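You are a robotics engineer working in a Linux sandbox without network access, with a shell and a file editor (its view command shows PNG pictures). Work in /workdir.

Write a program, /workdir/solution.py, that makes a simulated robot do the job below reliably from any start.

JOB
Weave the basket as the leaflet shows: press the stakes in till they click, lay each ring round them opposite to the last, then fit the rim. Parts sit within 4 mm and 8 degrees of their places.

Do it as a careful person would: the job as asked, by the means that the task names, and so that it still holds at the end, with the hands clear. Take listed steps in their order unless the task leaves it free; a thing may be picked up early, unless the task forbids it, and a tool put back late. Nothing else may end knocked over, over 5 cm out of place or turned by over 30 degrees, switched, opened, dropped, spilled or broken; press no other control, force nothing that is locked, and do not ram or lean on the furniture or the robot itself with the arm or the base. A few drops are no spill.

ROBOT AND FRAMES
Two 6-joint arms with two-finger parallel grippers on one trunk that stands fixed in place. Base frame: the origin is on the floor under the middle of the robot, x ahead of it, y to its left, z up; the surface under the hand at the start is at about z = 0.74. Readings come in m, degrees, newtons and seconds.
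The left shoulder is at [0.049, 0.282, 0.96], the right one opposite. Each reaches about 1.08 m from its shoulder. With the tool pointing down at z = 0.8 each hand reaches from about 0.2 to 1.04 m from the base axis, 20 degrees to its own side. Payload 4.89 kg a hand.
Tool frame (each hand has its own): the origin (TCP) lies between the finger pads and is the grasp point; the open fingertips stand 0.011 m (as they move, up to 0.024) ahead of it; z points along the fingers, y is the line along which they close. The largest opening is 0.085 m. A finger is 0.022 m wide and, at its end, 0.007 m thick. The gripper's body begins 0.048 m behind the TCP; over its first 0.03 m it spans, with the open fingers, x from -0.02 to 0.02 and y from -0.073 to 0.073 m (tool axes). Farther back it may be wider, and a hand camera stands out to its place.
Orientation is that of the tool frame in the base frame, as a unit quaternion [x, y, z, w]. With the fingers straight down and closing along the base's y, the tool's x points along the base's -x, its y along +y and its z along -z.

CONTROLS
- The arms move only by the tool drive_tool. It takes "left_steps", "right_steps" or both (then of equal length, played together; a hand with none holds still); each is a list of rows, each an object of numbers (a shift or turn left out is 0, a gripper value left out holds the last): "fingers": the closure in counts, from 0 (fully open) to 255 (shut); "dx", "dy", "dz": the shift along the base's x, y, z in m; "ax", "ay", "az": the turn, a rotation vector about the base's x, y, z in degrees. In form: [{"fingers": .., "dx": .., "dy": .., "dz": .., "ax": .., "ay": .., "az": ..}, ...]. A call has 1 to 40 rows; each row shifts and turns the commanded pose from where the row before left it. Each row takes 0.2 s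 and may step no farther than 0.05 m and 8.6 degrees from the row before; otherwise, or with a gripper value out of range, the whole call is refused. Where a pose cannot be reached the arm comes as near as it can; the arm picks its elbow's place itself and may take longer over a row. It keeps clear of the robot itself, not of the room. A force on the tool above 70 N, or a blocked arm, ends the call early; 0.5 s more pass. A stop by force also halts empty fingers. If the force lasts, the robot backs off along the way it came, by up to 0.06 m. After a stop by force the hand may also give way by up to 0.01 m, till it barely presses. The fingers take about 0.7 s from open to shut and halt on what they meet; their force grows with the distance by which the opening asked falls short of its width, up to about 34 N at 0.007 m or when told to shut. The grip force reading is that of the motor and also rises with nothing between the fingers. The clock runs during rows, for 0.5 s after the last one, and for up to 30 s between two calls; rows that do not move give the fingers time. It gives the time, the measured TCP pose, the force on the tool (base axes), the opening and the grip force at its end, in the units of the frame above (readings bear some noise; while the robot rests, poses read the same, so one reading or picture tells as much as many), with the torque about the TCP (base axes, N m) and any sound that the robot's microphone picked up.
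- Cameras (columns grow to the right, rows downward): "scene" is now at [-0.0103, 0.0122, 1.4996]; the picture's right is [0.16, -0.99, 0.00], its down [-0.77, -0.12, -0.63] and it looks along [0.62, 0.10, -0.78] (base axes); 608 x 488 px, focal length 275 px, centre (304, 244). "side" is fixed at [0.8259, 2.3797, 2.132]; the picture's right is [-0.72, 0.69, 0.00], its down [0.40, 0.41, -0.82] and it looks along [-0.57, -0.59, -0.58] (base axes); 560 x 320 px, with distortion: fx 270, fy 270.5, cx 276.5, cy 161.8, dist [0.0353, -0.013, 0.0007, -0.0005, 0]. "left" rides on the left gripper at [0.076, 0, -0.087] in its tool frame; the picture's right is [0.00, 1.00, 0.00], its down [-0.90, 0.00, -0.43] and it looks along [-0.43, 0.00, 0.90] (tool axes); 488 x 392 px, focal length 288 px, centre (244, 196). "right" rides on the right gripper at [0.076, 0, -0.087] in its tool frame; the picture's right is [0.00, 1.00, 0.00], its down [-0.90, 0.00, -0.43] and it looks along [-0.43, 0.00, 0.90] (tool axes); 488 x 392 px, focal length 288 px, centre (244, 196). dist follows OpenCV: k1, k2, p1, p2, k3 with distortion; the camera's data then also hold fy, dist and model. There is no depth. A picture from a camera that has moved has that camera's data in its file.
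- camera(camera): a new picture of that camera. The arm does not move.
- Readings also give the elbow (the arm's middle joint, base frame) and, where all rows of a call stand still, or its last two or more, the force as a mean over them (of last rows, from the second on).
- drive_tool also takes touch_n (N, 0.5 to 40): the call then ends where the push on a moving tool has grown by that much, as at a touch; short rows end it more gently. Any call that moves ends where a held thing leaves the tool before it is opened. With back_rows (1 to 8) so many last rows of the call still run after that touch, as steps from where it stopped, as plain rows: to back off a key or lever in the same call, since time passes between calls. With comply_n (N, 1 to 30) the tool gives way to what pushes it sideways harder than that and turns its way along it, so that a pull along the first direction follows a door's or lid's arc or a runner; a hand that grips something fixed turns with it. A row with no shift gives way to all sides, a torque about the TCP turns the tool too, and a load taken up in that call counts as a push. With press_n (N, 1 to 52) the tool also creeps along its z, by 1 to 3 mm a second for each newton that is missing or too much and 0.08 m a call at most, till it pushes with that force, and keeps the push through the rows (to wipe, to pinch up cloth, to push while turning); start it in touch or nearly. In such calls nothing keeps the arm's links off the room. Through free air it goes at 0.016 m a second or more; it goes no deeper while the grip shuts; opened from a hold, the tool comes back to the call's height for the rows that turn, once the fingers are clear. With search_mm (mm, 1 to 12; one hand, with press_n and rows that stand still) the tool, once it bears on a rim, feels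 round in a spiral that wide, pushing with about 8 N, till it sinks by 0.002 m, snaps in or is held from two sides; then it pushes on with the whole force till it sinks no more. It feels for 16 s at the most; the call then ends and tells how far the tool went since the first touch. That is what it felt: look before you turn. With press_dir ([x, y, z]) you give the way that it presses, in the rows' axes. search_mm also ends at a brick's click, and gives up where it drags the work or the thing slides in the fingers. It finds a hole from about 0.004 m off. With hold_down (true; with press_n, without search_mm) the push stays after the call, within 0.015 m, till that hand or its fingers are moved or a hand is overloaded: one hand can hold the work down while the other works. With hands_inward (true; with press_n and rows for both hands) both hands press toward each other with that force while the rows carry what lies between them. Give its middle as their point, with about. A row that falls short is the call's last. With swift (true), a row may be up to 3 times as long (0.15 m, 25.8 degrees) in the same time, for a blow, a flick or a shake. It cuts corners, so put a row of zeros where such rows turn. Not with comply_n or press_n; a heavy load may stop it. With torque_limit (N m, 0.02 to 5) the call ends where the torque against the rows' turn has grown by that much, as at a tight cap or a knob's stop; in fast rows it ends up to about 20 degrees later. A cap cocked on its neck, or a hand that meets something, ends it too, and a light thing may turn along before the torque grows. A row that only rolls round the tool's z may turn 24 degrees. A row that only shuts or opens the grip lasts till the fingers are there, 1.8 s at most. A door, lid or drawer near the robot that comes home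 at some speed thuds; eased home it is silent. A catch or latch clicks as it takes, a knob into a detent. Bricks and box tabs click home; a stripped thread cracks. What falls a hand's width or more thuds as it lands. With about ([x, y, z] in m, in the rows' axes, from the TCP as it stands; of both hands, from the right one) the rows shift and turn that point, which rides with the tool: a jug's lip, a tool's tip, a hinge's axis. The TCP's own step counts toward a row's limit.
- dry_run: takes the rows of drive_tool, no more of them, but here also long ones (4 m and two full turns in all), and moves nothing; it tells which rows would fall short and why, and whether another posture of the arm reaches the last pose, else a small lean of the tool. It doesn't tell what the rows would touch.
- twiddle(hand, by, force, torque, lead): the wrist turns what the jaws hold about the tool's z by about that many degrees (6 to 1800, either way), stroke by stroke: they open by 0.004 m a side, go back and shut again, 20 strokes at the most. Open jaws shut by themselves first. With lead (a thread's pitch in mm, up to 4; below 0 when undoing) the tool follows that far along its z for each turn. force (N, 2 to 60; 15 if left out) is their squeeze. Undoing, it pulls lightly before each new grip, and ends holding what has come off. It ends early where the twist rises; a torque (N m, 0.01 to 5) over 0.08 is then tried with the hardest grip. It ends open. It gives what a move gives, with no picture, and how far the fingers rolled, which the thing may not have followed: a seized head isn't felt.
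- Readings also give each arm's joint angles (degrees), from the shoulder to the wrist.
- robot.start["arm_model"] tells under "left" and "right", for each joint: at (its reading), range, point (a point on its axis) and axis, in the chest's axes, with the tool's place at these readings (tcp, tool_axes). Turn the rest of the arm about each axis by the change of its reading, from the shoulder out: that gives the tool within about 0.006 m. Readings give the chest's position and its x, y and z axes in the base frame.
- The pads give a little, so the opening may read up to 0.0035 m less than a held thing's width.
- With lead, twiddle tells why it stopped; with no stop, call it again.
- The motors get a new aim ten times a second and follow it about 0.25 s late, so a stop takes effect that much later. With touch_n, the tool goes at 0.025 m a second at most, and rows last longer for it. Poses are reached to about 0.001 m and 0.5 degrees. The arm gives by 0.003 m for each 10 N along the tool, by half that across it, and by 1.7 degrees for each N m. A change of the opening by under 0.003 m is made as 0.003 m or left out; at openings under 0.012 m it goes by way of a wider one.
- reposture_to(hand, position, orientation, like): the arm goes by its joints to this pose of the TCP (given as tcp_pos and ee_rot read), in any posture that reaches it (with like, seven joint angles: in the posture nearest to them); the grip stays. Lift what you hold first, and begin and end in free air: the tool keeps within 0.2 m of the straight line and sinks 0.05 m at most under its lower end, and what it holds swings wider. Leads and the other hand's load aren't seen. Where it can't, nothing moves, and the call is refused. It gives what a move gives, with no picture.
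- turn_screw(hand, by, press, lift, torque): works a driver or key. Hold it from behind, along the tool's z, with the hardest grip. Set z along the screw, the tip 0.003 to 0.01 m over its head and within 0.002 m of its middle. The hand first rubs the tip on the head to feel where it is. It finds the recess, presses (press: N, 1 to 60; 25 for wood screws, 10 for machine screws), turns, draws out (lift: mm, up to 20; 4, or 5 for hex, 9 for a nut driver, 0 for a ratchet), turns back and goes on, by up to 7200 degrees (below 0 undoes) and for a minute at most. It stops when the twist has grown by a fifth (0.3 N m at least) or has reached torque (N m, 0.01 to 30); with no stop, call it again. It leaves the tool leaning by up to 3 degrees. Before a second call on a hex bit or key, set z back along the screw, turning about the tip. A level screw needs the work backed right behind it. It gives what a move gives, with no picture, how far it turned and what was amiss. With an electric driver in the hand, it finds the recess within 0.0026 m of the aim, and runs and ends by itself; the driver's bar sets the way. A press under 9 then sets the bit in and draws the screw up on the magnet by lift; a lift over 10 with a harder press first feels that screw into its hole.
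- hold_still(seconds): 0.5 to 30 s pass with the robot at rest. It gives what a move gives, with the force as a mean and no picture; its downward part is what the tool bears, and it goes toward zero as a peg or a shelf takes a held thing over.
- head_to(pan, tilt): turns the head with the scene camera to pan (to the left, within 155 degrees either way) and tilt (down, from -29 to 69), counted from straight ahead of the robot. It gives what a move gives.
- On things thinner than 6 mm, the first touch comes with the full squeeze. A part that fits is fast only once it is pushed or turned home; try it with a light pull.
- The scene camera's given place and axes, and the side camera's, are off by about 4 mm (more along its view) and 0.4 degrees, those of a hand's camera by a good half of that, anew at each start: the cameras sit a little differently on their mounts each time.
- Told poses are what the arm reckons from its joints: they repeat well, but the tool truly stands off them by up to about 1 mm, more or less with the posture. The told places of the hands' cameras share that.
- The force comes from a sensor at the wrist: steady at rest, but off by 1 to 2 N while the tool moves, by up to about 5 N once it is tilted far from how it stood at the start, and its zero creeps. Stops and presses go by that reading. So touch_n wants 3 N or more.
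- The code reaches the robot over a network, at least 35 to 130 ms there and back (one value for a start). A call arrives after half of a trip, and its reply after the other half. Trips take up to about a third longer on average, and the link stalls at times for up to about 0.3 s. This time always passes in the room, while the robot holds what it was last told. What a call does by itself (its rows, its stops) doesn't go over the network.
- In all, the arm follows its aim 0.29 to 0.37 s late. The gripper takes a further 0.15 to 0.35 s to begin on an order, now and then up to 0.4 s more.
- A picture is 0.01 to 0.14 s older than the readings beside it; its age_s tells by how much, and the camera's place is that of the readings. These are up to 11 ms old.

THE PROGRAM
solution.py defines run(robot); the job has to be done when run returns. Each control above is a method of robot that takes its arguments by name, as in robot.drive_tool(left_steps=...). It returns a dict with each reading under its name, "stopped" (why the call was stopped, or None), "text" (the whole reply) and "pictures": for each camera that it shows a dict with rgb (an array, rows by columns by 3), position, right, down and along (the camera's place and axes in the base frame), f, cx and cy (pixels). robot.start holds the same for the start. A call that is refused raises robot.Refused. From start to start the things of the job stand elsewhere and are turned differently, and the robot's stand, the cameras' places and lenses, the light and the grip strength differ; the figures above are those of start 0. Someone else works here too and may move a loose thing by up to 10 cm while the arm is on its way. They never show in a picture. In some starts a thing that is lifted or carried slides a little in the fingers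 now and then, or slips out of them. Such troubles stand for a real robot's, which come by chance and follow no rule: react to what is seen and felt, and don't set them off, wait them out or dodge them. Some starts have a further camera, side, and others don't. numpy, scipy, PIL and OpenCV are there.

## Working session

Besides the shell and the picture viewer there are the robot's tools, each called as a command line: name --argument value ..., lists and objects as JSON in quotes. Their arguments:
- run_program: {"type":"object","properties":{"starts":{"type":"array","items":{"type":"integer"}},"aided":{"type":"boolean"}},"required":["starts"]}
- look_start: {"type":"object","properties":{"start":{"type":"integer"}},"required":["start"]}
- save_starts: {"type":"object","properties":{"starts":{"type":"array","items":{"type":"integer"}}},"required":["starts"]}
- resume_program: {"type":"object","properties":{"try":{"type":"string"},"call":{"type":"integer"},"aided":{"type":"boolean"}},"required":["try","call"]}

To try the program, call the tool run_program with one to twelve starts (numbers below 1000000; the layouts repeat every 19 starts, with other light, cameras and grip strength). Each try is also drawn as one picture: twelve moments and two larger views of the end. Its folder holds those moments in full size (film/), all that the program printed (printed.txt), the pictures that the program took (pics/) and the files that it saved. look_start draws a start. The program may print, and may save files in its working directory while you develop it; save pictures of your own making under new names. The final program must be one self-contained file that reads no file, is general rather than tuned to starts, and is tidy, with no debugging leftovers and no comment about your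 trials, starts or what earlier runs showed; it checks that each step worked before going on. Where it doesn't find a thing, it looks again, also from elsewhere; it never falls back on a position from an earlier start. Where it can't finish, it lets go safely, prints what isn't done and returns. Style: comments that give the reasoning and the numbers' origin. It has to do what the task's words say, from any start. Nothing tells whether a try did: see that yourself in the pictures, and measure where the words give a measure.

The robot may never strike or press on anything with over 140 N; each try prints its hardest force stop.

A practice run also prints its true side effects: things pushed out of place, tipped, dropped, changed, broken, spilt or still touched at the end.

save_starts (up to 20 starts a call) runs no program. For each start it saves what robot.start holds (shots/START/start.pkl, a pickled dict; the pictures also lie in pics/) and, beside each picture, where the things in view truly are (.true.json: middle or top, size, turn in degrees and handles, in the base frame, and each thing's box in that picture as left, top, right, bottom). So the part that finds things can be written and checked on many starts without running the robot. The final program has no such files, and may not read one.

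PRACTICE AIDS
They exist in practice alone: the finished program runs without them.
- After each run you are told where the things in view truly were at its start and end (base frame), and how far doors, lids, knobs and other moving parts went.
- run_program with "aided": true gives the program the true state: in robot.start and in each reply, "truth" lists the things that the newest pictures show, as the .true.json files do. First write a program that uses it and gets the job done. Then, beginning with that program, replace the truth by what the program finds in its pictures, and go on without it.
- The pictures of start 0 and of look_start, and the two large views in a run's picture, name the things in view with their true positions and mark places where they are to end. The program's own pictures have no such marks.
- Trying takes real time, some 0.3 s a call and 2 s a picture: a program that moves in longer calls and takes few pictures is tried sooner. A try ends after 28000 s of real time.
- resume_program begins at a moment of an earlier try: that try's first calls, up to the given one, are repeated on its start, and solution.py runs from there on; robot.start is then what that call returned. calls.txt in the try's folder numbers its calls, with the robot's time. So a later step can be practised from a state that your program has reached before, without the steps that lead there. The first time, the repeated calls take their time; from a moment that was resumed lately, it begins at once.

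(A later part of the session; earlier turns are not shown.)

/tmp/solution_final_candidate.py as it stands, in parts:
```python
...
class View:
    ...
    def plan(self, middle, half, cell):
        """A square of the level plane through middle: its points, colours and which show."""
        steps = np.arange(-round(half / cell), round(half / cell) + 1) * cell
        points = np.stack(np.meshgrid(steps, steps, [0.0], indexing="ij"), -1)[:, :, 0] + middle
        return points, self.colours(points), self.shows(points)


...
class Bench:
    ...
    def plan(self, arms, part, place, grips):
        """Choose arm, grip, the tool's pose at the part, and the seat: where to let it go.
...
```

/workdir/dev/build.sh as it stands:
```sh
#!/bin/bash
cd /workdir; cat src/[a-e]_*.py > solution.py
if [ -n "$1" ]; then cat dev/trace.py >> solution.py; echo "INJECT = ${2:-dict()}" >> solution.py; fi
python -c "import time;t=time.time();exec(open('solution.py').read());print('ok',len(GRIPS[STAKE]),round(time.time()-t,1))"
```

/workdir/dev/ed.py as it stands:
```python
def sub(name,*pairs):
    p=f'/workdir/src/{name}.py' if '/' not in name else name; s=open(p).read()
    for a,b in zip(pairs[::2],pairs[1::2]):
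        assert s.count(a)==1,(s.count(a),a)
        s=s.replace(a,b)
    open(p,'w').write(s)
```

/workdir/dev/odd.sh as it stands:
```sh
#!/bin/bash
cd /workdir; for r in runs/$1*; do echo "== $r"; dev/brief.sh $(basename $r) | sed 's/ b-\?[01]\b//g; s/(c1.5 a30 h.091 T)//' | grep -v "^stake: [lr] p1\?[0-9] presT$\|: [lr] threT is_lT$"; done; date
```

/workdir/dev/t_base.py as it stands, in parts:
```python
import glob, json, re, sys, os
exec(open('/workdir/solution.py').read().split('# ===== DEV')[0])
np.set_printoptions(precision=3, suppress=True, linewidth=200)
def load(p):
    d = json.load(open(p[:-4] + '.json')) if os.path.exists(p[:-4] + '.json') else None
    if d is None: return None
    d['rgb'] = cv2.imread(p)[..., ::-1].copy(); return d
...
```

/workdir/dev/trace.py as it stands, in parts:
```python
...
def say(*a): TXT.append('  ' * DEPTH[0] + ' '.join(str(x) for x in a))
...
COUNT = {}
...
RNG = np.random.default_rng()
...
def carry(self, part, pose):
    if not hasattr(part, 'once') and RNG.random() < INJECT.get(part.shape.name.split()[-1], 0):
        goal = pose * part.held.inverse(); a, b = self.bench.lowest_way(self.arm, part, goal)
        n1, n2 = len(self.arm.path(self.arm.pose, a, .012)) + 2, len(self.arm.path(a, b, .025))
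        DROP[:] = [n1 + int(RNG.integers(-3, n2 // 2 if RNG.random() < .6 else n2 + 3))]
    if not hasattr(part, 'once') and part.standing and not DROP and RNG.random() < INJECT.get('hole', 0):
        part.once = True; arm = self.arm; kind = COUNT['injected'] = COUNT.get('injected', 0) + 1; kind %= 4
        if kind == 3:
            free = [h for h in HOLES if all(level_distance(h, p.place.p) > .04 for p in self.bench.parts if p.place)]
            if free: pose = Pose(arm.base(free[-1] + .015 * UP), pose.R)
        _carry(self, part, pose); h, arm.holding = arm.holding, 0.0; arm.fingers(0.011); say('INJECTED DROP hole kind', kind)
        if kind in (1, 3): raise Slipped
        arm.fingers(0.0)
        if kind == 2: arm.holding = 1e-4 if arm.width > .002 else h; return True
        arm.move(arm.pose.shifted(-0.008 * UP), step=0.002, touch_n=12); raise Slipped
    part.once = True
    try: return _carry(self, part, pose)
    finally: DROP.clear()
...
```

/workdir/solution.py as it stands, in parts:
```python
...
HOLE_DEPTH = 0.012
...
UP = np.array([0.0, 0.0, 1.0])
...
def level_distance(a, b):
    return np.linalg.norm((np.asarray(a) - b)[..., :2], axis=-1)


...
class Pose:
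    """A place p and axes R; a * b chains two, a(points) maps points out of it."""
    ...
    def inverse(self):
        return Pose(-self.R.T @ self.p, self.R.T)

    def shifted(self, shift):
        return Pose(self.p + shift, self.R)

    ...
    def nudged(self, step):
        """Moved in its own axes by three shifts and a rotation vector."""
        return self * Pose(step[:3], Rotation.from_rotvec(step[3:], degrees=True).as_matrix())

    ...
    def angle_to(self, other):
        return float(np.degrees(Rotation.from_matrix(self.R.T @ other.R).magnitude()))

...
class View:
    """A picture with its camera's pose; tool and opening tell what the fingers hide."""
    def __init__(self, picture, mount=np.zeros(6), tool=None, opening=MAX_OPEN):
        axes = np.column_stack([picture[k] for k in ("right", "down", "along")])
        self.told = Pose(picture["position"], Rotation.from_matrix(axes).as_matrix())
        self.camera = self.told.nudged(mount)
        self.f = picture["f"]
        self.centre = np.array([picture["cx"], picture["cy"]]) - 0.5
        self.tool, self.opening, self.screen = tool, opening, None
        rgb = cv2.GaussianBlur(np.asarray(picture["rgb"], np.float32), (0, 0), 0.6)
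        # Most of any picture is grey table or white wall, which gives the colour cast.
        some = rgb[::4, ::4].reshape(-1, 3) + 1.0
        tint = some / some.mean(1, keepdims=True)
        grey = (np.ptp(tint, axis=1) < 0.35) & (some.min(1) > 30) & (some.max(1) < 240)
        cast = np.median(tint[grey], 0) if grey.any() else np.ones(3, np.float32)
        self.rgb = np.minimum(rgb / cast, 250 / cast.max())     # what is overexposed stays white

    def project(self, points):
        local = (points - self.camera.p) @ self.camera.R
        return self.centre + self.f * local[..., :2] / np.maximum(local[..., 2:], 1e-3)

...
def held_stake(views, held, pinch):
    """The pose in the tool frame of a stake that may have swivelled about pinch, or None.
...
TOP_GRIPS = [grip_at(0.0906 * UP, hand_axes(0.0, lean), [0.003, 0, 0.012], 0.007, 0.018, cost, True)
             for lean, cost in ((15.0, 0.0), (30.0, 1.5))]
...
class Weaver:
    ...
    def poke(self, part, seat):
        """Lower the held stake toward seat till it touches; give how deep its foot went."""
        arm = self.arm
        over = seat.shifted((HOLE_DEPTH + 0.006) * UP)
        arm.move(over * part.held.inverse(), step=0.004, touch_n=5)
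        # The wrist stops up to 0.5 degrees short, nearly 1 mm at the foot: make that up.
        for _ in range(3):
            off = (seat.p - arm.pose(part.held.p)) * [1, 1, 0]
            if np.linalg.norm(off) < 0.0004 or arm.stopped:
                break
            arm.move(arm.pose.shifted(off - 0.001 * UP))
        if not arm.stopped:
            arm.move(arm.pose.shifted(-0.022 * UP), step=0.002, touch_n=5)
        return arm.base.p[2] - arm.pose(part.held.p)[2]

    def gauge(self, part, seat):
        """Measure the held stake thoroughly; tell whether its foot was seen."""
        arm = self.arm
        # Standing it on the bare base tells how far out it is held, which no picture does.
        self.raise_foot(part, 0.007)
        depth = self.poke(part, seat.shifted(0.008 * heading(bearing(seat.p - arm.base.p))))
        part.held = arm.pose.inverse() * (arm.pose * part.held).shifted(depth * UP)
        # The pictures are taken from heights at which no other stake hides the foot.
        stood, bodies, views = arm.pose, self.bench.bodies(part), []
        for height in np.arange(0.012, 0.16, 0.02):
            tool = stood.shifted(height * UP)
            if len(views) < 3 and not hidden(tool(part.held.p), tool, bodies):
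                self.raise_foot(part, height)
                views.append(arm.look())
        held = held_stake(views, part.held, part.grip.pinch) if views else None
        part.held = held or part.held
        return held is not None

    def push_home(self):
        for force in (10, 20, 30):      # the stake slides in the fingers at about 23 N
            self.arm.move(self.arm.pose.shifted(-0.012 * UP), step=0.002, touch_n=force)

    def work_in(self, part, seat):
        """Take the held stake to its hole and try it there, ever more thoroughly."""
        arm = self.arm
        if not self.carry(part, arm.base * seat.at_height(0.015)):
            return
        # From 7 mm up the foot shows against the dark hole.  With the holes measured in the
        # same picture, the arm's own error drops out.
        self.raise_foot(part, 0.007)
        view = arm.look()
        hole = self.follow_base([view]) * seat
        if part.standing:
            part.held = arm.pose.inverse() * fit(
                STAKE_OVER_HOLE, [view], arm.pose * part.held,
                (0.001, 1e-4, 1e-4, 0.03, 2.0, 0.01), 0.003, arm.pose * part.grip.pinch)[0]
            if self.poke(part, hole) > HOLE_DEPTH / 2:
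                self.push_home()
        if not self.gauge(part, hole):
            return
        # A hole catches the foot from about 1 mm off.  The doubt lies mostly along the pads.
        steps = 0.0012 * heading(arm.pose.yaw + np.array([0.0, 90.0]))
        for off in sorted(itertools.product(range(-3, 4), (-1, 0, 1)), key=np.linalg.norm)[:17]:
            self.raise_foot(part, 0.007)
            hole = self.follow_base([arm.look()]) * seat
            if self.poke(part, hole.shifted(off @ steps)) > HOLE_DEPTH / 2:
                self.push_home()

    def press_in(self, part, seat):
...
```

View /workdir/v/sheet.png

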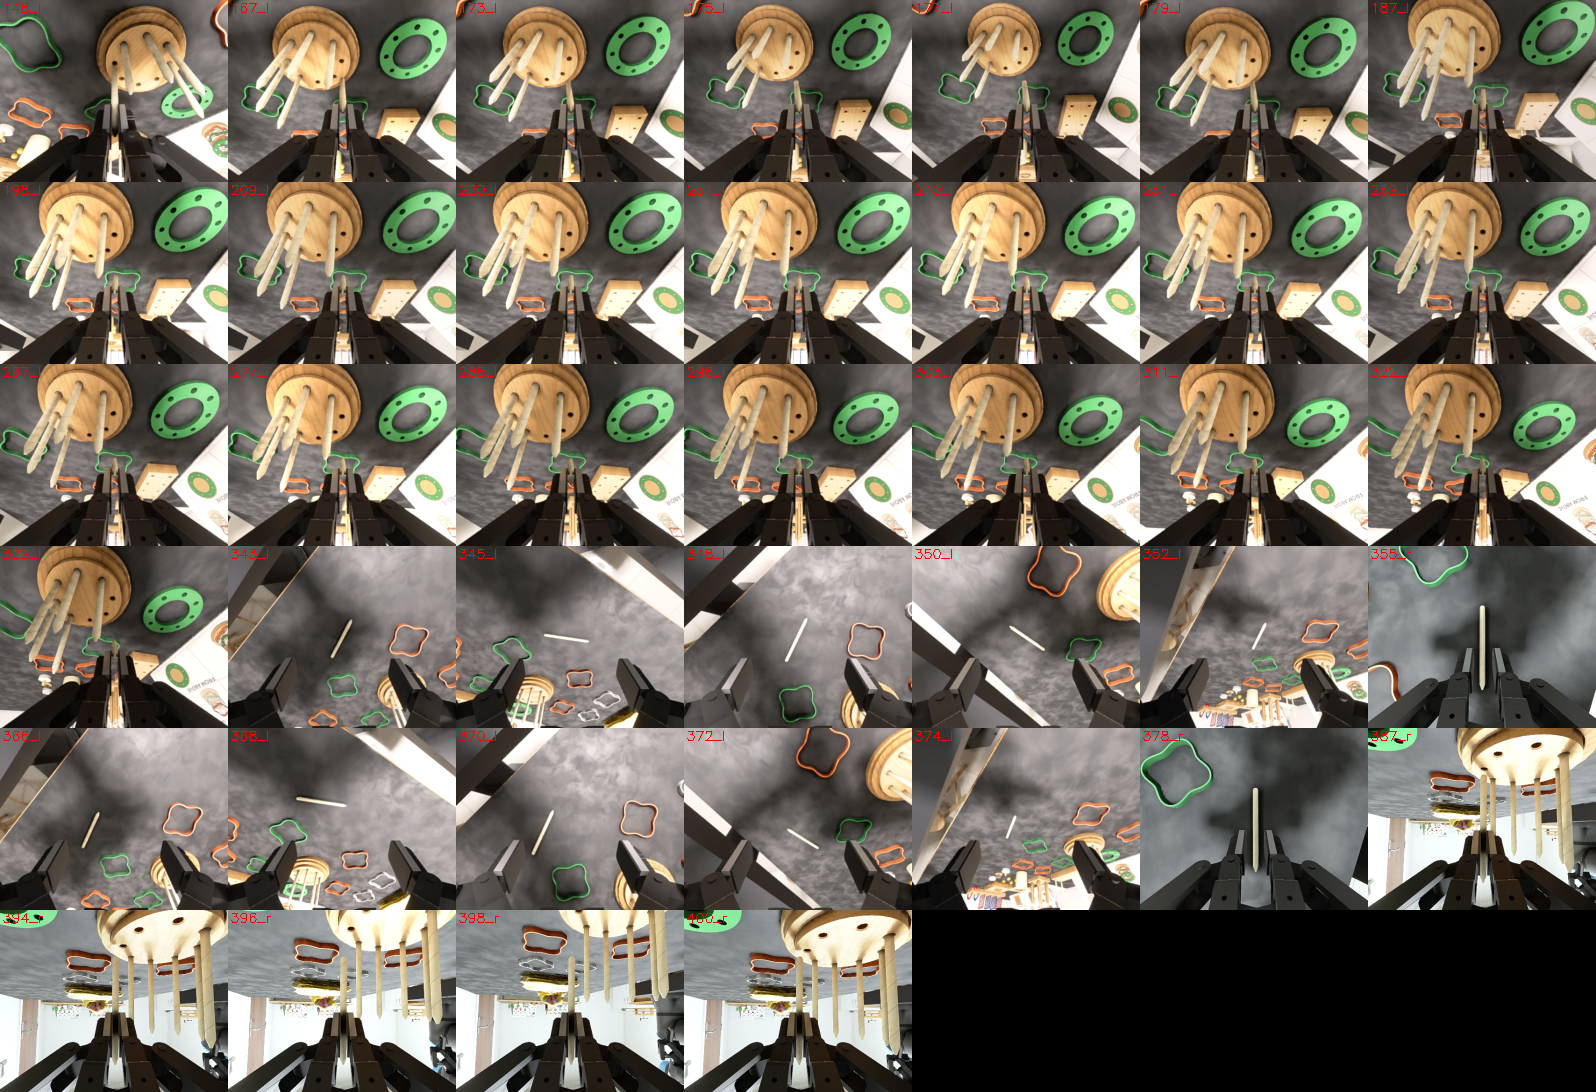

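```bash
cd /workdir && python - <<'E'
import cv2, numpy as np, json
exec(open('solution.py').read())
np.set_printoptions(precision=4, suppress=True)
r='runs/031_start78/pics/'
T=[]
for n in (148,167,173,175,177,179,187,198,209,240,329):
    j=json.load(open(f'{r}{n}_left.json'))
    right,down,along=(np.array(j[k]) for k in ('right','down','along'))
    x=-0.903*down-0.43*along; z=-0.43*down+0.903*along
    tool=Pose(np.array(j['position'])-0.076*x+0.087*z,np.c_[x,right,z])
    feet=[tool(g.held.p) for g in TOP_GRIPS]
    print(n,tool.p,round(tool.yaw),round(tool.tilt),feet[0 if tool.tilt>158 else 1])
    if n in (167,173,177,179,187,198):
        im=cv2.imread(f'{r}{n}_left.png'); v=View(dict(j,rgb=im[...,::-1]))
        im=cv2.resize(im[70:300,150:320],None,fx=3,fy=3,interpolation=cv2.INTER_CUBIC)
        p=(v.project(feet[0 if tool.tilt>158 else 1])-[150,70]+.5)*3; cv2.circle(im,tuple(np.int32(p)),4,(0,0,255),1)
        cv2.putText(im,str(n),(4,22),0,.8,(0,255,255),2); T.append(im)
cv2.imwrite('v/s78.png',np.vstack([np.hstack(T[:3]),np.hstack(T[3:])]))
E
awk '$1>=140 && $1<=182' runs/031_start78/calls.txt | tr '\n' ';'
```

```text
148 [0.5781 0.089  0.879 ] -46 165 [0.5781 0.0884 0.776 ]
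167 [0.6467 0.1169 0.8863] -91 165 [0.6466 0.1166 0.7833]
173 [0.6474 0.1164 0.8964] -92 166 [0.6471 0.1175 0.7935]
175 [0.6474 0.1166 0.9177] -92 166 [0.6471 0.1177 0.8147]
177 [0.6471 0.1167 0.9362] -92 166 [0.6469 0.1178 0.8332]
179 [0.6478 0.1166 0.8906] -92 166 [0.6476 0.1177 0.7876]
187 [0.646  0.1201 0.8914] -91 155 [0.6463 0.1264 0.789 ]
198 [0.6466 0.1225 0.8833] -91 156 [0.6461 0.129  0.7809]
209 [0.6451 0.1213 0.883 ] -89 156 [0.6446 0.1278 0.7806]
240 [0.6457 0.1247 0.8854] -87 156 [0.6451 0.1314 0.7831]
329 [0.6445 0.1367 0.8851] -73 155 [0.6431 0.1428 0.7827]
140 270.0 s drive_tool;141 271.7 s drive_tool;142 271.8 s camera;143 273.8 s drive_tool;144 273.9 s camera;145 275.9 s drive_tool;146 276.0 s camera;147 278.9 s drive_tool;148 279.1 s camera;149 280.8 s drive_tool;150 284.3 s drive_tool;151 285.9 s drive_tool;152 288.4 s drive_tool;153 290.9 s drive_tool;154 293.6 s drive_tool;155 293.8 s camera;156 295.2 s drive_tool;157 296.5 s drive_tool;158 297.8 s drive_tool;159 299.1 s drive_tool;160 302.6 s drive_tool;161 305.1 s drive_tool;162 307.7 s drive_tool;163 310.2 s drive_tool;164 313.1 s drive_tool;165 313.2 s camera;166 314.8 s drive_tool;167 316.1 s drive_tool;168 317.5 s drive_tool;169 318.8 s drive_tool;170 322.3 s drive_tool;171 324.8 s drive_tool;172 327.3 s drive_tool;173 329.8 s drive_tool;174 332.8 s drive_tool;175 332.9 s camera;176 334.7 s drive_tool;177 336.0 s drive_tool;178 337.3 s drive_tool;179 338.6 s drive_tool;180 342.1 s drive_tool;181 344.6 s drive_tool;182 347.1 s drive_tool;
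```

View /workdir/v/s78.png

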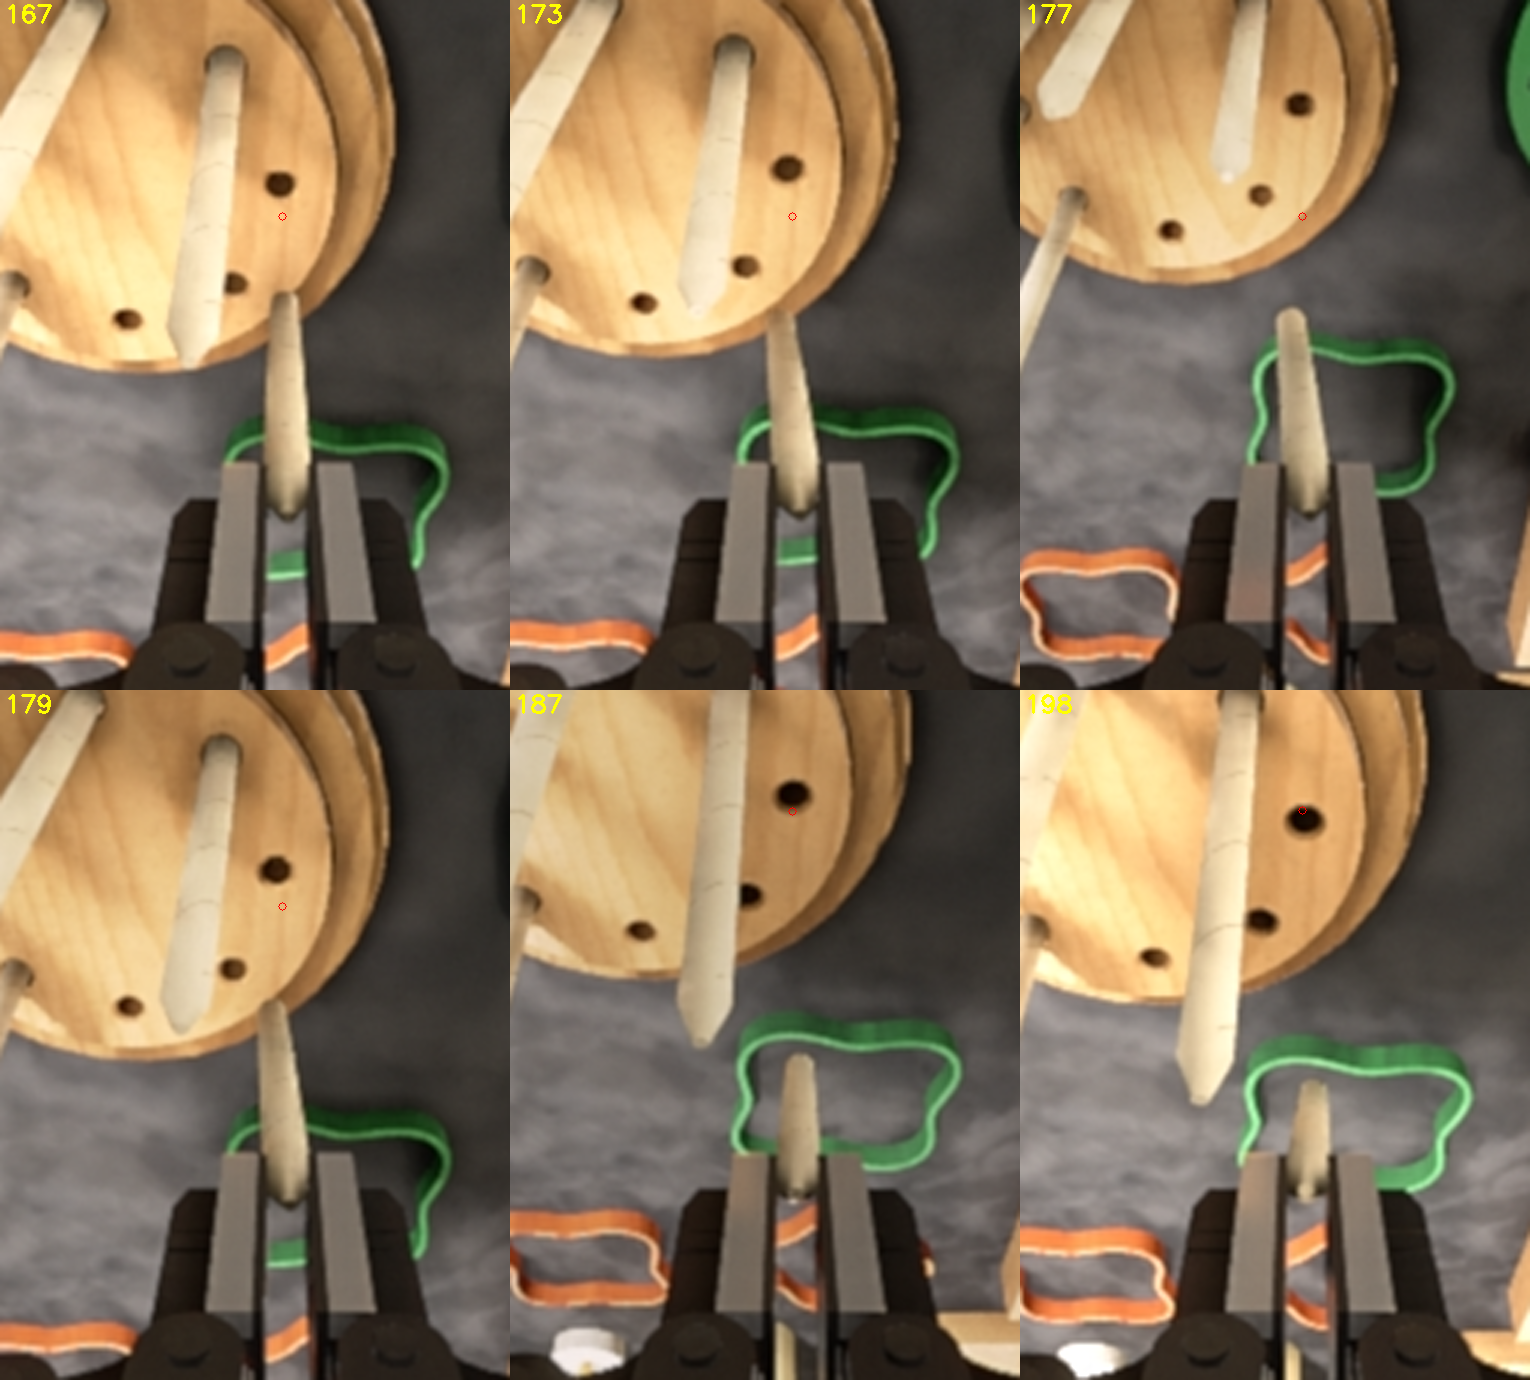

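```bash
cd /workdir && python - <<'E'
import glob,re
from collections import Counter
seqs=[]
for f in sorted(glob.glob('runs/*/log.txt')):
    if int(f.split('/')[1][:3])<12: continue
    cur=None; a=None; last=''
    for l in open(f):
        s=l.strip()
        m=re.search(r'>plan.* a(\d+) h(\S+) True',s)
        if m: a=(int(m[1]),m[2])
        if s.startswith('>press_in'): cur=[f.split('/')[1],a]
        elif cur is not None:
            if s.startswith('drive'): last=s
            if s.startswith('<poke'): cur.append('p%d%s'%(round(1000*float(s.split()[2])), '' if re.search(r'\] \w',last.split(' w ')[1]) else 'N'))
            elif s.startswith('>held_stake'):
                m=re.search(r' t(\d+)',s.split('=')[-1]); cur.append('sw%s'%(180-int(m[1])-a[0] if m else None))
            elif s.startswith(('<press_in','!press_in')): cur.append(s.split()[-1]); seqs.append(cur); cur=None
print(len(seqs))
print(Counter(x for q in seqs for x in q[2:] if x.startswith('sw')))
print(Counter(x for q in seqs for x in q[2:] if x.startswith('p')))
for q in seqs:
    sw=[x for x in q[2:] if x.startswith('sw')]
    deep=[x for x in q[2:-2] if x[0]=='p' and int(x[1:].rstrip('N'))>6]
    if len(q)>8 or deep or (sw and (sw[0]=='swNone' or abs(int(sw[0][2:]))>3)): print(*q)
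E
```

```text
382
Counter({'sw0': 41, 'sw1': 23, 'sw2': 7, 'sw-1': 5, 'sw4': 2, 'swNone': 2, 'sw-2': 2, 'sw3': 1, 'sw8': 1, 'sw-3': 1, 'sw-7': 1})
Counter({'p11': 154, 'p0': 131, 'p12': 104, 'p-1': 27, 'p10': 12, 'p1': 8, 'p2': 8, 'p3': 5, 'p5': 4, 'p4': 3, 'p-15': 2})
012_start13 (60, '0.063') p0 sw2 p0 p0 p1 p1 p12 True
012_start13 (60, '0.041') p0 sw8 p0 p0 p0 p0 p0 p0 p0 p0 p0 False
012_start7 (60, '0.052') p-1 sw0 p0 p0 p0 p0 p12 True
017_start19 (60, '0.074') p0 sw0 p0 p0 p0 p11 True
017_start21 (60, '0.041') p0 sw-7 p2 p2 p2 p2 p3 p2 p3 p3 p3 p3 p4 p4 p4 p5 p5 p5 p5 False
017_start30 (60, '0.096') p0 sw4 p0 p0 p0 p0 p0 p0 p0 p0 p0 p0 p0 p0 p0 p0 p0 p0 p0 False
019_start20 (15, '0.091') p0 p0 swNone False
019_start20 (15, '0.091') p0 p0 swNone False
019_start20 (60, '0.041') p0 sw4 p0 p0 p0 p0 p0 p11 True
```

```bash
cd /workdir && python - <<'E'
import cv2, numpy as np, json, glob
exec(open('solution.py').read())
np.set_printoptions(precision=4, suppress=True)
def load(f):
    j=json.load(open(f))
    right,down,along=(np.array(j[k]) for k in ('right','down','along'))
    x=-0.903*down-0.43*along; z=-0.43*down+0.903*along
    return j,Pose(np.array(j['position'])-0.076*x+0.087*z,Rotation.from_matrix(np.c_[x,right,z]).as_matrix())
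out=[]
for r in sorted(glob.glob('runs/02[01239]_*')+glob.glob('runs/03[01]_*')):
    if r.endswith('t62'): continue
    F=sorted([f for f in glob.glob(r+'/pics/*t.json')],key=lambda f:int(f.split('/')[-1].split('_')[0]))
    P=[load(f) for f in F]; N=[int(f.split('/')[-1].split('_')[0]) for f in F]
    for i in range(len(P)-4):
        t=[p[1] for p in P[i:i+4]]
        if max(level_distance(t[0].p,q.p) for q in t)<.003 and t[1].p[2]>t[0].p[2]+.015 and t[2].p[2]>t[1].p[2]+.015 and t[3].p[2]<t[0].p[2] and t[0].tilt>147:
            g=TOP_GRIPS[0 if t[0].tilt>158 else 1]
            slide=t[3](g.held.p)[2]-.7745
            held=t[3].inverse()*(t[3]*g.held).shifted(-slide*UP)
            V=[View(dict(P[k][0],rgb=cv2.imread(F[k][:-4]+'png')[...,::-1]),tool=P[k][1],opening=.007) for k in range(i,i+3)]
            h=held_stake(V,held,g.pinch)
            again=level_distance(P[i+4][1].p,t[3].p)<.012
            out.append(f"{r[-2:]}:{1000*slide:.0f}mm/{'-' if h is None else round(h.angle_to(held))}deg{'*' if again else ''}")
print(*out)
E
```

```text
38:1mm/1deg 39:0mm/1deg 40:1mm/1deg 40:0mm/1deg 40:-1mm/1deg 40:1mm/1deg 42:-1mm/1deg 43:0mm/1deg 43:1mm/1deg 43:-0mm/1deg 43:-1mm/1deg 40:1mm/0deg 44:1mm/1deg 46:1mm/1deg 48:1mm/2deg 50:0mm/3deg 50:0mm/3deg 51:-2mm/1deg 51:-0mm/2deg 52:1mm/1deg 53:1mm/0deg 54:2mm/0deg 54:2mm/1deg 54:2mm/1deg 56:1mm/2deg 56:-0mm/2deg 58:0mm/2deg 59:0mm/1deg 59:-0mm/0deg 64:0mm/1deg 66:0mm/1deg 66:-0mm/1deg 66:2mm/2deg 68:0mm/2deg 68:-0mm/1deg 70:-0mm/2deg 70:-0mm/2deg 71:-1mm/2deg 73:2mm/0deg 74:-0mm/2deg 74:1mm/2deg 74:-0mm/2deg 75:1mm/2deg 76:1mm/0deg 78:-0mm/0deg 78:13mm/9deg* 79:0mm/3deg 79:0mm/3deg
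```

```bash
cd /workdir && cp -r src /tmp/src_031 && PYTHONPATH=dev python - <<'E'
from ed import *
sub('e_job',
'''        """Measure the held stake thoroughly; tell whether its foot was seen."""
''','''        """Measure the held stake thoroughly; tell whether the result can be relied on."""
''',
'''        part.held = arm.pose.inverse() * (arm.pose * part.held).shifted(depth * UP)
''','''        if not arm.stopped:
            return False
        part.held = arm.pose.inverse() * (arm.pose * part.held).shifted(depth * UP)
''',
'''        part.held = held or part.held
        return held is not None
''','''        # Swivelled by over 5 degrees, 8 mm at the foot, it may have stood on the base's edge.
        reliable = held is not None and held.angle_to(part.held) < 5
        part.held = held or part.held
        return reliable
''',
'''    def work_in(self, part, seat):
''','''    def try_hole(self, part, seat):
        """Poke at seat, and push where the foot sinks in; tell whether it stayed on top."""
        sunk = self.poke(part, seat) > HOLE_DEPTH / 2
        if sunk and self.arm.stopped:       # a foot that touches nothing is beside the base
            self.push_home()
        return not sunk

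    def work_in(self, part, seat):
''',
'''            if self.poke(part, hole) > HOLE_DEPTH / 2:
                self.push_home()
''','''            self.try_hole(part, hole)
''',
'''        # A hole catches the foot from about 1 mm off.  The doubt lies mostly along the pads.
''','''        # A hole catches the foot from about 1 mm off, so nine pokes cover 2 mm all round.
''',
'''sorted(itertools.product(range(-3, 4), (-1, 0, 1)), key=np.linalg.norm)[:17]:''',
'''sorted(itertools.product((-1, 0, 1), repeat=2), key=np.linalg.norm):''',
'''            if self.poke(part, hole.shifted(off @ steps)) > HOLE_DEPTH / 2:
                self.push_home()
''','''            if not self.try_hole(part, hole.shifted(off @ steps)):
                return      # sunk without a click: the foot is not where it was measured
''',
'''        """Take the held stake to its hole and try it there, ever more thoroughly."""
''','''        """Take the held stake to its hole and try it there, till it clicks or the grip is bad."""
''')
E
python - <<'E'
s=open('/workdir/dev/trace.py').read()
s=s.replace("    part.once = True\n    try: return _carry","""    if not hasattr(part, 'once') and part.standing and RNG.random() < INJECT.get('swivel', 0):
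        a = float(RNG.choice([-1, 1]) * RNG.uniform(4, 14)); c = part.grip.pinch; say('INJECTED SWIVEL', a); COUNT['injected'] = COUNT.get('injected', 0) + 1
        part.held = c.nudged([0, 0, 0, 0, a, 0]) * c.inverse() * part.held.nudged([0, 0, RNG.uniform(.003, .013), 0, 0, 0])
    part.once = True
    try: return _carry""")
open('/workdir/dev/trace.py','w').write(s)
E
dev/build.sh && awk 'length>100' solution.py; dev/build.sh dev "dict(swivel=.3,stakes_only=1,budget=600)"
```

```text
ok 753 1.1
ok 753 0.7
```

run_program --starts '[78,64,66]' --aided true

```text
start 78: the program ran to its end; ended at 431 s after 218 calls; force stops 0; side effects: none; picture: runs/032_start78/film.png
truly, at the start (base frame, m): orange wavy ring middle [0.482, 0.222, 0.745], turned -101.0 degrees; orange wavy ring middle [0.54, -0.148, 0.745], turned -45.0 degrees; white wavy ring middle [0.66, 0.383, 0.745], turned -83.0 degrees; green wavy ring middle [0.66, -0.022, 0.745], turned -52.0 degrees; green wavy ring middle [0.474, 0.01, 0.745], turned -79.0 degrees; white wavy ring middle [0.531, 0.37, 0.745], turned -52.0 degrees; orange wavy ring middle [0.66, -0.147, 0.745], turned -97.0 degrees; orange wavy ring middle [0.66, 0.257, 0.745], turned -45.0 degrees; basket rim middle [0.757, 0.119, 0.744], turned -83.0 degrees; rolled paper stake middle [0.758, -0.038, 0.802], turned 90.0 degrees; rolled paper stake middle [0.758, -0.078, 0.802], turned 90.0 degrees; rolled paper stake middle [0.758, -0.118, 0.802], turned 90.0 degrees; rolled paper stake middle [0.758, -0.158, 0.801], turned 90.0 degrees; rolled paper stake middle [0.802, -0.038, 0.802], turned 90.0 degrees; rolled paper stake middle [0.802, -0.077, 0.802], turned 90.0 degrees; rolled paper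 stake middle [0.802, -0.117, 0.802], turned 90.0 degrees
truly, at the end (base frame, m): orange wavy ring middle [0.482, 0.222, 0.745], turned -101.0 degrees; orange wavy ring middle [0.54, -0.148, 0.745], turned -45.0 degrees; white wavy ring middle [0.66, 0.383, 0.745], turned -83.0 degrees; green wavy ring middle [0.66, -0.022, 0.745], turned -52.0 degrees; green wavy ring middle [0.474, 0.01, 0.745], turned -79.0 degrees; white wavy ring middle [0.531, 0.37, 0.745], turned -52.0 degrees; orange wavy ring middle [0.66, -0.147, 0.745], turned -97.0 degrees; orange wavy ring middle [0.66, 0.257, 0.745], turned -45.0 degrees; basket rim middle [0.757, 0.119, 0.744], turned -83.0 degrees; rolled paper stake middle [0.578, 0.146, 0.812], turned 135.0 degrees; rolled paper stake middle [0.606, 0.158, 0.812], turned 134.0 degrees; rolled paper stake middle [0.577, 0.09, 0.812], turned 90.0 degrees; rolled paper stake middle [0.605, 0.078, 0.812], turned 119.0 degrees; rolled paper stake middle [0.566, 0.118, 0.812], turned 104.0 degrees; rolled paper stake middle [0.634, 0.146, 0.812], turned 60.0 degrees; rolled paper stake middle [0.646, 0.117, 0.812], turned 14.0 degrees
Done: eight stakes clicked in; eight rings and the rim seen in their places.
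{'drive': 176, 'pick': 9, 'injected': 1, 'poke': 13, 'gauge': 3, 'set_aside': 1, 'seek': 1, 'hunt': 1} cpu 22

start 64: the program ran to its end; ended at 730 s after 346 calls; force stops 0; side effects: none; picture: runs/032_start64/film.png
truly, at the start (base frame, m): orange wavy ring middle [0.609, 0.124, 0.745], turned -119.0 degrees; orange wavy ring middle [0.69, -0.247, 0.745], turned -45.0 degrees; white wavy ring middle [0.814, 0.286, 0.745], turned -78.0 degrees; green wavy ring middle [0.81, -0.122, 0.745], turned -52.0 degrees; green wavy ring middle [0.681, -0.109, 0.745], turned -95.0 degrees; white wavy ring middle [0.655, 0.271, 0.745], turned -40.0 degrees; orange wavy ring middle [0.81, -0.247, 0.745], turned -97.0 degrees; orange wavy ring middle [0.832, 0.158, 0.745], turned -58.0 degrees; basket rim middle [0.91, 0.014, 0.744], turned -89.0 degrees; rolled paper stake middle [0.908, -0.137, 0.802], turned 90.0 degrees; rolled paper stake middle [0.908, -0.177, 0.802], turned 90.0 degrees; rolled paper stake middle [0.908, -0.217, 0.802], turned 90.0 degrees; rolled paper stake middle [0.908, -0.257, 0.801], turned 90.0 degrees; rolled paper stake middle [0.952, -0.137, 0.802], turned 90.0 degrees; rolled paper stake middle [0.952, -0.177, 0.802], turned 90.0 degrees; rolled paper stake middle [0.952, -0.217, 0.802], turned 90.0 degrees
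truly, at the end (base frame, m): orange wavy ring middle [0.609, 0.124, 0.745], turned -119.0 degrees; orange wavy ring middle [0.69, -0.247, 0.745], turned -45.0 degrees; white wavy ring middle [0.814, 0.286, 0.745], turned -78.0 degrees; green wavy ring middle [0.81, -0.122, 0.745], turned -52.0 degrees; green wavy ring middle [0.681, -0.109, 0.745], turned -95.0 degrees; white wavy ring middle [0.655, 0.271, 0.745], turned -40.0 degrees; orange wavy ring middle [0.81, -0.247, 0.745], turned -97.0 degrees; orange wavy ring middle [0.832, 0.158, 0.745], turned -58.0 degrees; basket rim middle [0.91, 0.014, 0.744], turned -89.0 degrees; rolled paper stake middle [0.727, 0.047, 0.812], turned 136.0 degrees; rolled paper stake middle [0.755, 0.058, 0.812], turned -163.0 degrees; rolled paper stake middle [0.727, -0.01, 0.812], turned -164.0 degrees; rolled paper stake middle [0.755, -0.022, 0.812], turned 120.0 degrees; rolled paper stake middle [0.715, 0.018, 0.812], turned 24.0 degrees; rolled paper stake middle [0.783, 0.047, 0.812], turned 90.0 degrees; rolled paper stake middle [0.795, 0.019, 0.812], turned -165.0 degrees
SLIPPED [ 0.839  -0.0649  0.8853] 0.0
The stake slipped from the fingers.
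Done: eight stakes clicked in; eight rings and the rim seen in their places.
{'drive': 272, 'pick': 12, 'poke': 19, 'injected': 2, 'gauge': 6, 'set_aside': 3, 'seek': 4, 'hunt': 4} cpu 58

start 66: the program ran to its end; ended at 502 s after 252 calls; force stops 0; side effects: none; picture: runs/032_start66/film.png
truly, at the start (base frame, m): orange wavy ring middle [0.469, 0.056, 0.745], turned -122.0 degrees; orange wavy ring middle [0.425, -0.245, 0.745], turned -15.0 degrees; white wavy ring middle [0.722, 0.284, 0.745], turned -96.0 degrees; green wavy ring middle [0.647, -0.121, 0.745], turned -51.0 degrees; green wavy ring middle [0.472, -0.101, 0.745], turned -127.0 degrees; white wavy ring middle [0.469, 0.233, 0.745], turned -55.0 degrees; orange wavy ring middle [0.669, -0.249, 0.745], turned -84.0 degrees; orange wavy ring middle [0.674, 0.155, 0.745], turned -81.0 degrees; basket rim middle [0.76, 0.018, 0.744], turned -80.0 degrees; rolled paper stake middle [0.758, -0.137, 0.802], turned 90.0 degrees; rolled paper stake middle [0.758, -0.257, 0.801], turned 90.0 degrees; rolled paper stake middle [0.802, -0.137, 0.802], turned 90.0 degrees; rolled paper stake middle [0.802, -0.257, 0.801], turned 90.0 degrees; paper shade middle [0.61, -0.352, 0.775], turned -90.0 degrees; coin cell middle [0.52, -0.427, 0.756], turned -90.0 degrees; flame cap middle [0.52, -0.357, 0.755], turned 90.0 degrees
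truly, at the end (base frame, m): orange wavy ring middle [0.469, 0.056, 0.745], turned -122.0 degrees; orange wavy ring middle [0.425, -0.245, 0.745], turned -15.0 degrees; white wavy ring middle [0.722, 0.284, 0.745], turned -96.0 degrees; green wavy ring middle [0.647, -0.121, 0.745], turned -51.0 degrees; green wavy ring middle [0.472, -0.101, 0.745], turned -127.0 degrees; white wavy ring middle [0.469, 0.233, 0.745], turned -55.0 degrees; orange wavy ring middle [0.669, -0.249, 0.745], turned -84.0 degrees; orange wavy ring middle [0.674, 0.155, 0.745], turned -81.0 degrees; basket rim middle [0.76, 0.018, 0.744], turned -80.0 degrees; rolled paper stake middle [0.577, 0.046, 0.812], turned 134.0 degrees; rolled paper stake middle [0.606, 0.057, 0.812], turned 149.0 degrees; rolled paper stake middle [0.577, -0.011, 0.812], turned -148.0 degrees; rolled paper stake middle [0.605, -0.023, 0.812], turned 120.0 degrees; rolled paper stake middle [0.565, 0.018, 0.812], turned 164.0 degrees; rolled paper stake middle [0.634, 0.045, 0.812], turned 164.0 degrees; rolled paper stake middle [0.645, 0.017, 0.812], turned 180.0 degrees
Done: eight stakes clicked in; eight rings and the rim seen in their places.
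{'drive': 199, 'pick': 10, 'poke': 15, 'injected': 2, 'gauge': 4, 'set_aside': 2, 'seek': 2, 'hunt': 2} cpu 36
```

```bash
cd /workdir && dev/odd.sh 032; grep -h "INJECTED SWIVEL" runs/032_*/log.txt | cut -c1-30 | tr -s ' ' | tr '\n' ';'
```

```text
== runs/032_start64
stake: r DROP p-3 p5 GF presF aside H.95t90 @[.513 -.072 .743] t90 y-136 l(c1.1 a60 h.085 T) p-1 GT p11 presT
stake: r SLIP[.839 -.064 .885] H.95t90 @[.853 -.063 .743] t90 y141 r(c.5 a90 h.074 F) nopick aside H.94t90 @[.549 -.035 .743] t90 y-0 r(c1.0 a45 h.074 T) p0 GT presT
stake: r DROP p-5 p-5 GF presF aside H.95t90 @[.571 -.053 .743] t90 y-45 r(c1.0 a60 h.074 T) p0 GT p0 p0 presT
stake: r presT
stake: r p0 p-1 GT p11 presT
stake: r presT
== runs/032_start66
stake: r presT
stake: r presT
stake: r presT
stake: r DROP p-11 p-11 GF presF aside H.96t90 @[.544 -.154 .743] t90 y89 r(c1.0 a60 h.074 T) p0 GT p11 presT
stake: r presT
stake: r DROP p-10 p-10 GF presF aside H.93t83 @[.584 -.173 .749] t83 y45 r(c.6 a60 h.063 T) p0 GT p0 presT
== runs/032_start78
stake: r DROP p-7 p-7 GF presF aside H.94t90 @[.321 .078 .743] t90 y-138 l(c1.0 a60 h.074 T) p0 GT presT
stake: l p1 p0 GT p11 presT
stake: l presT
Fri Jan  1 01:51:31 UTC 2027
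 INJECTED SWIVEL 9.66353813; INJECTED SWIVEL -7.8991016; INJECTED SWIVEL -8.2342509; INJECTED SWIVEL -10.990159; INJECTED SWIVEL 8.94410823;
```

```bash
cd /workdir && dev/build.sh && awk 'length>100' solution.py; grep -c "DEV ONLY" solution.py; md5sum solution.py; cp solution.py /tmp/solution_final_candidate2.py
```

```text
ok 753 0.9
0
ee7c729ab8ca9d0846bf5e4460486c24  solution.py
```

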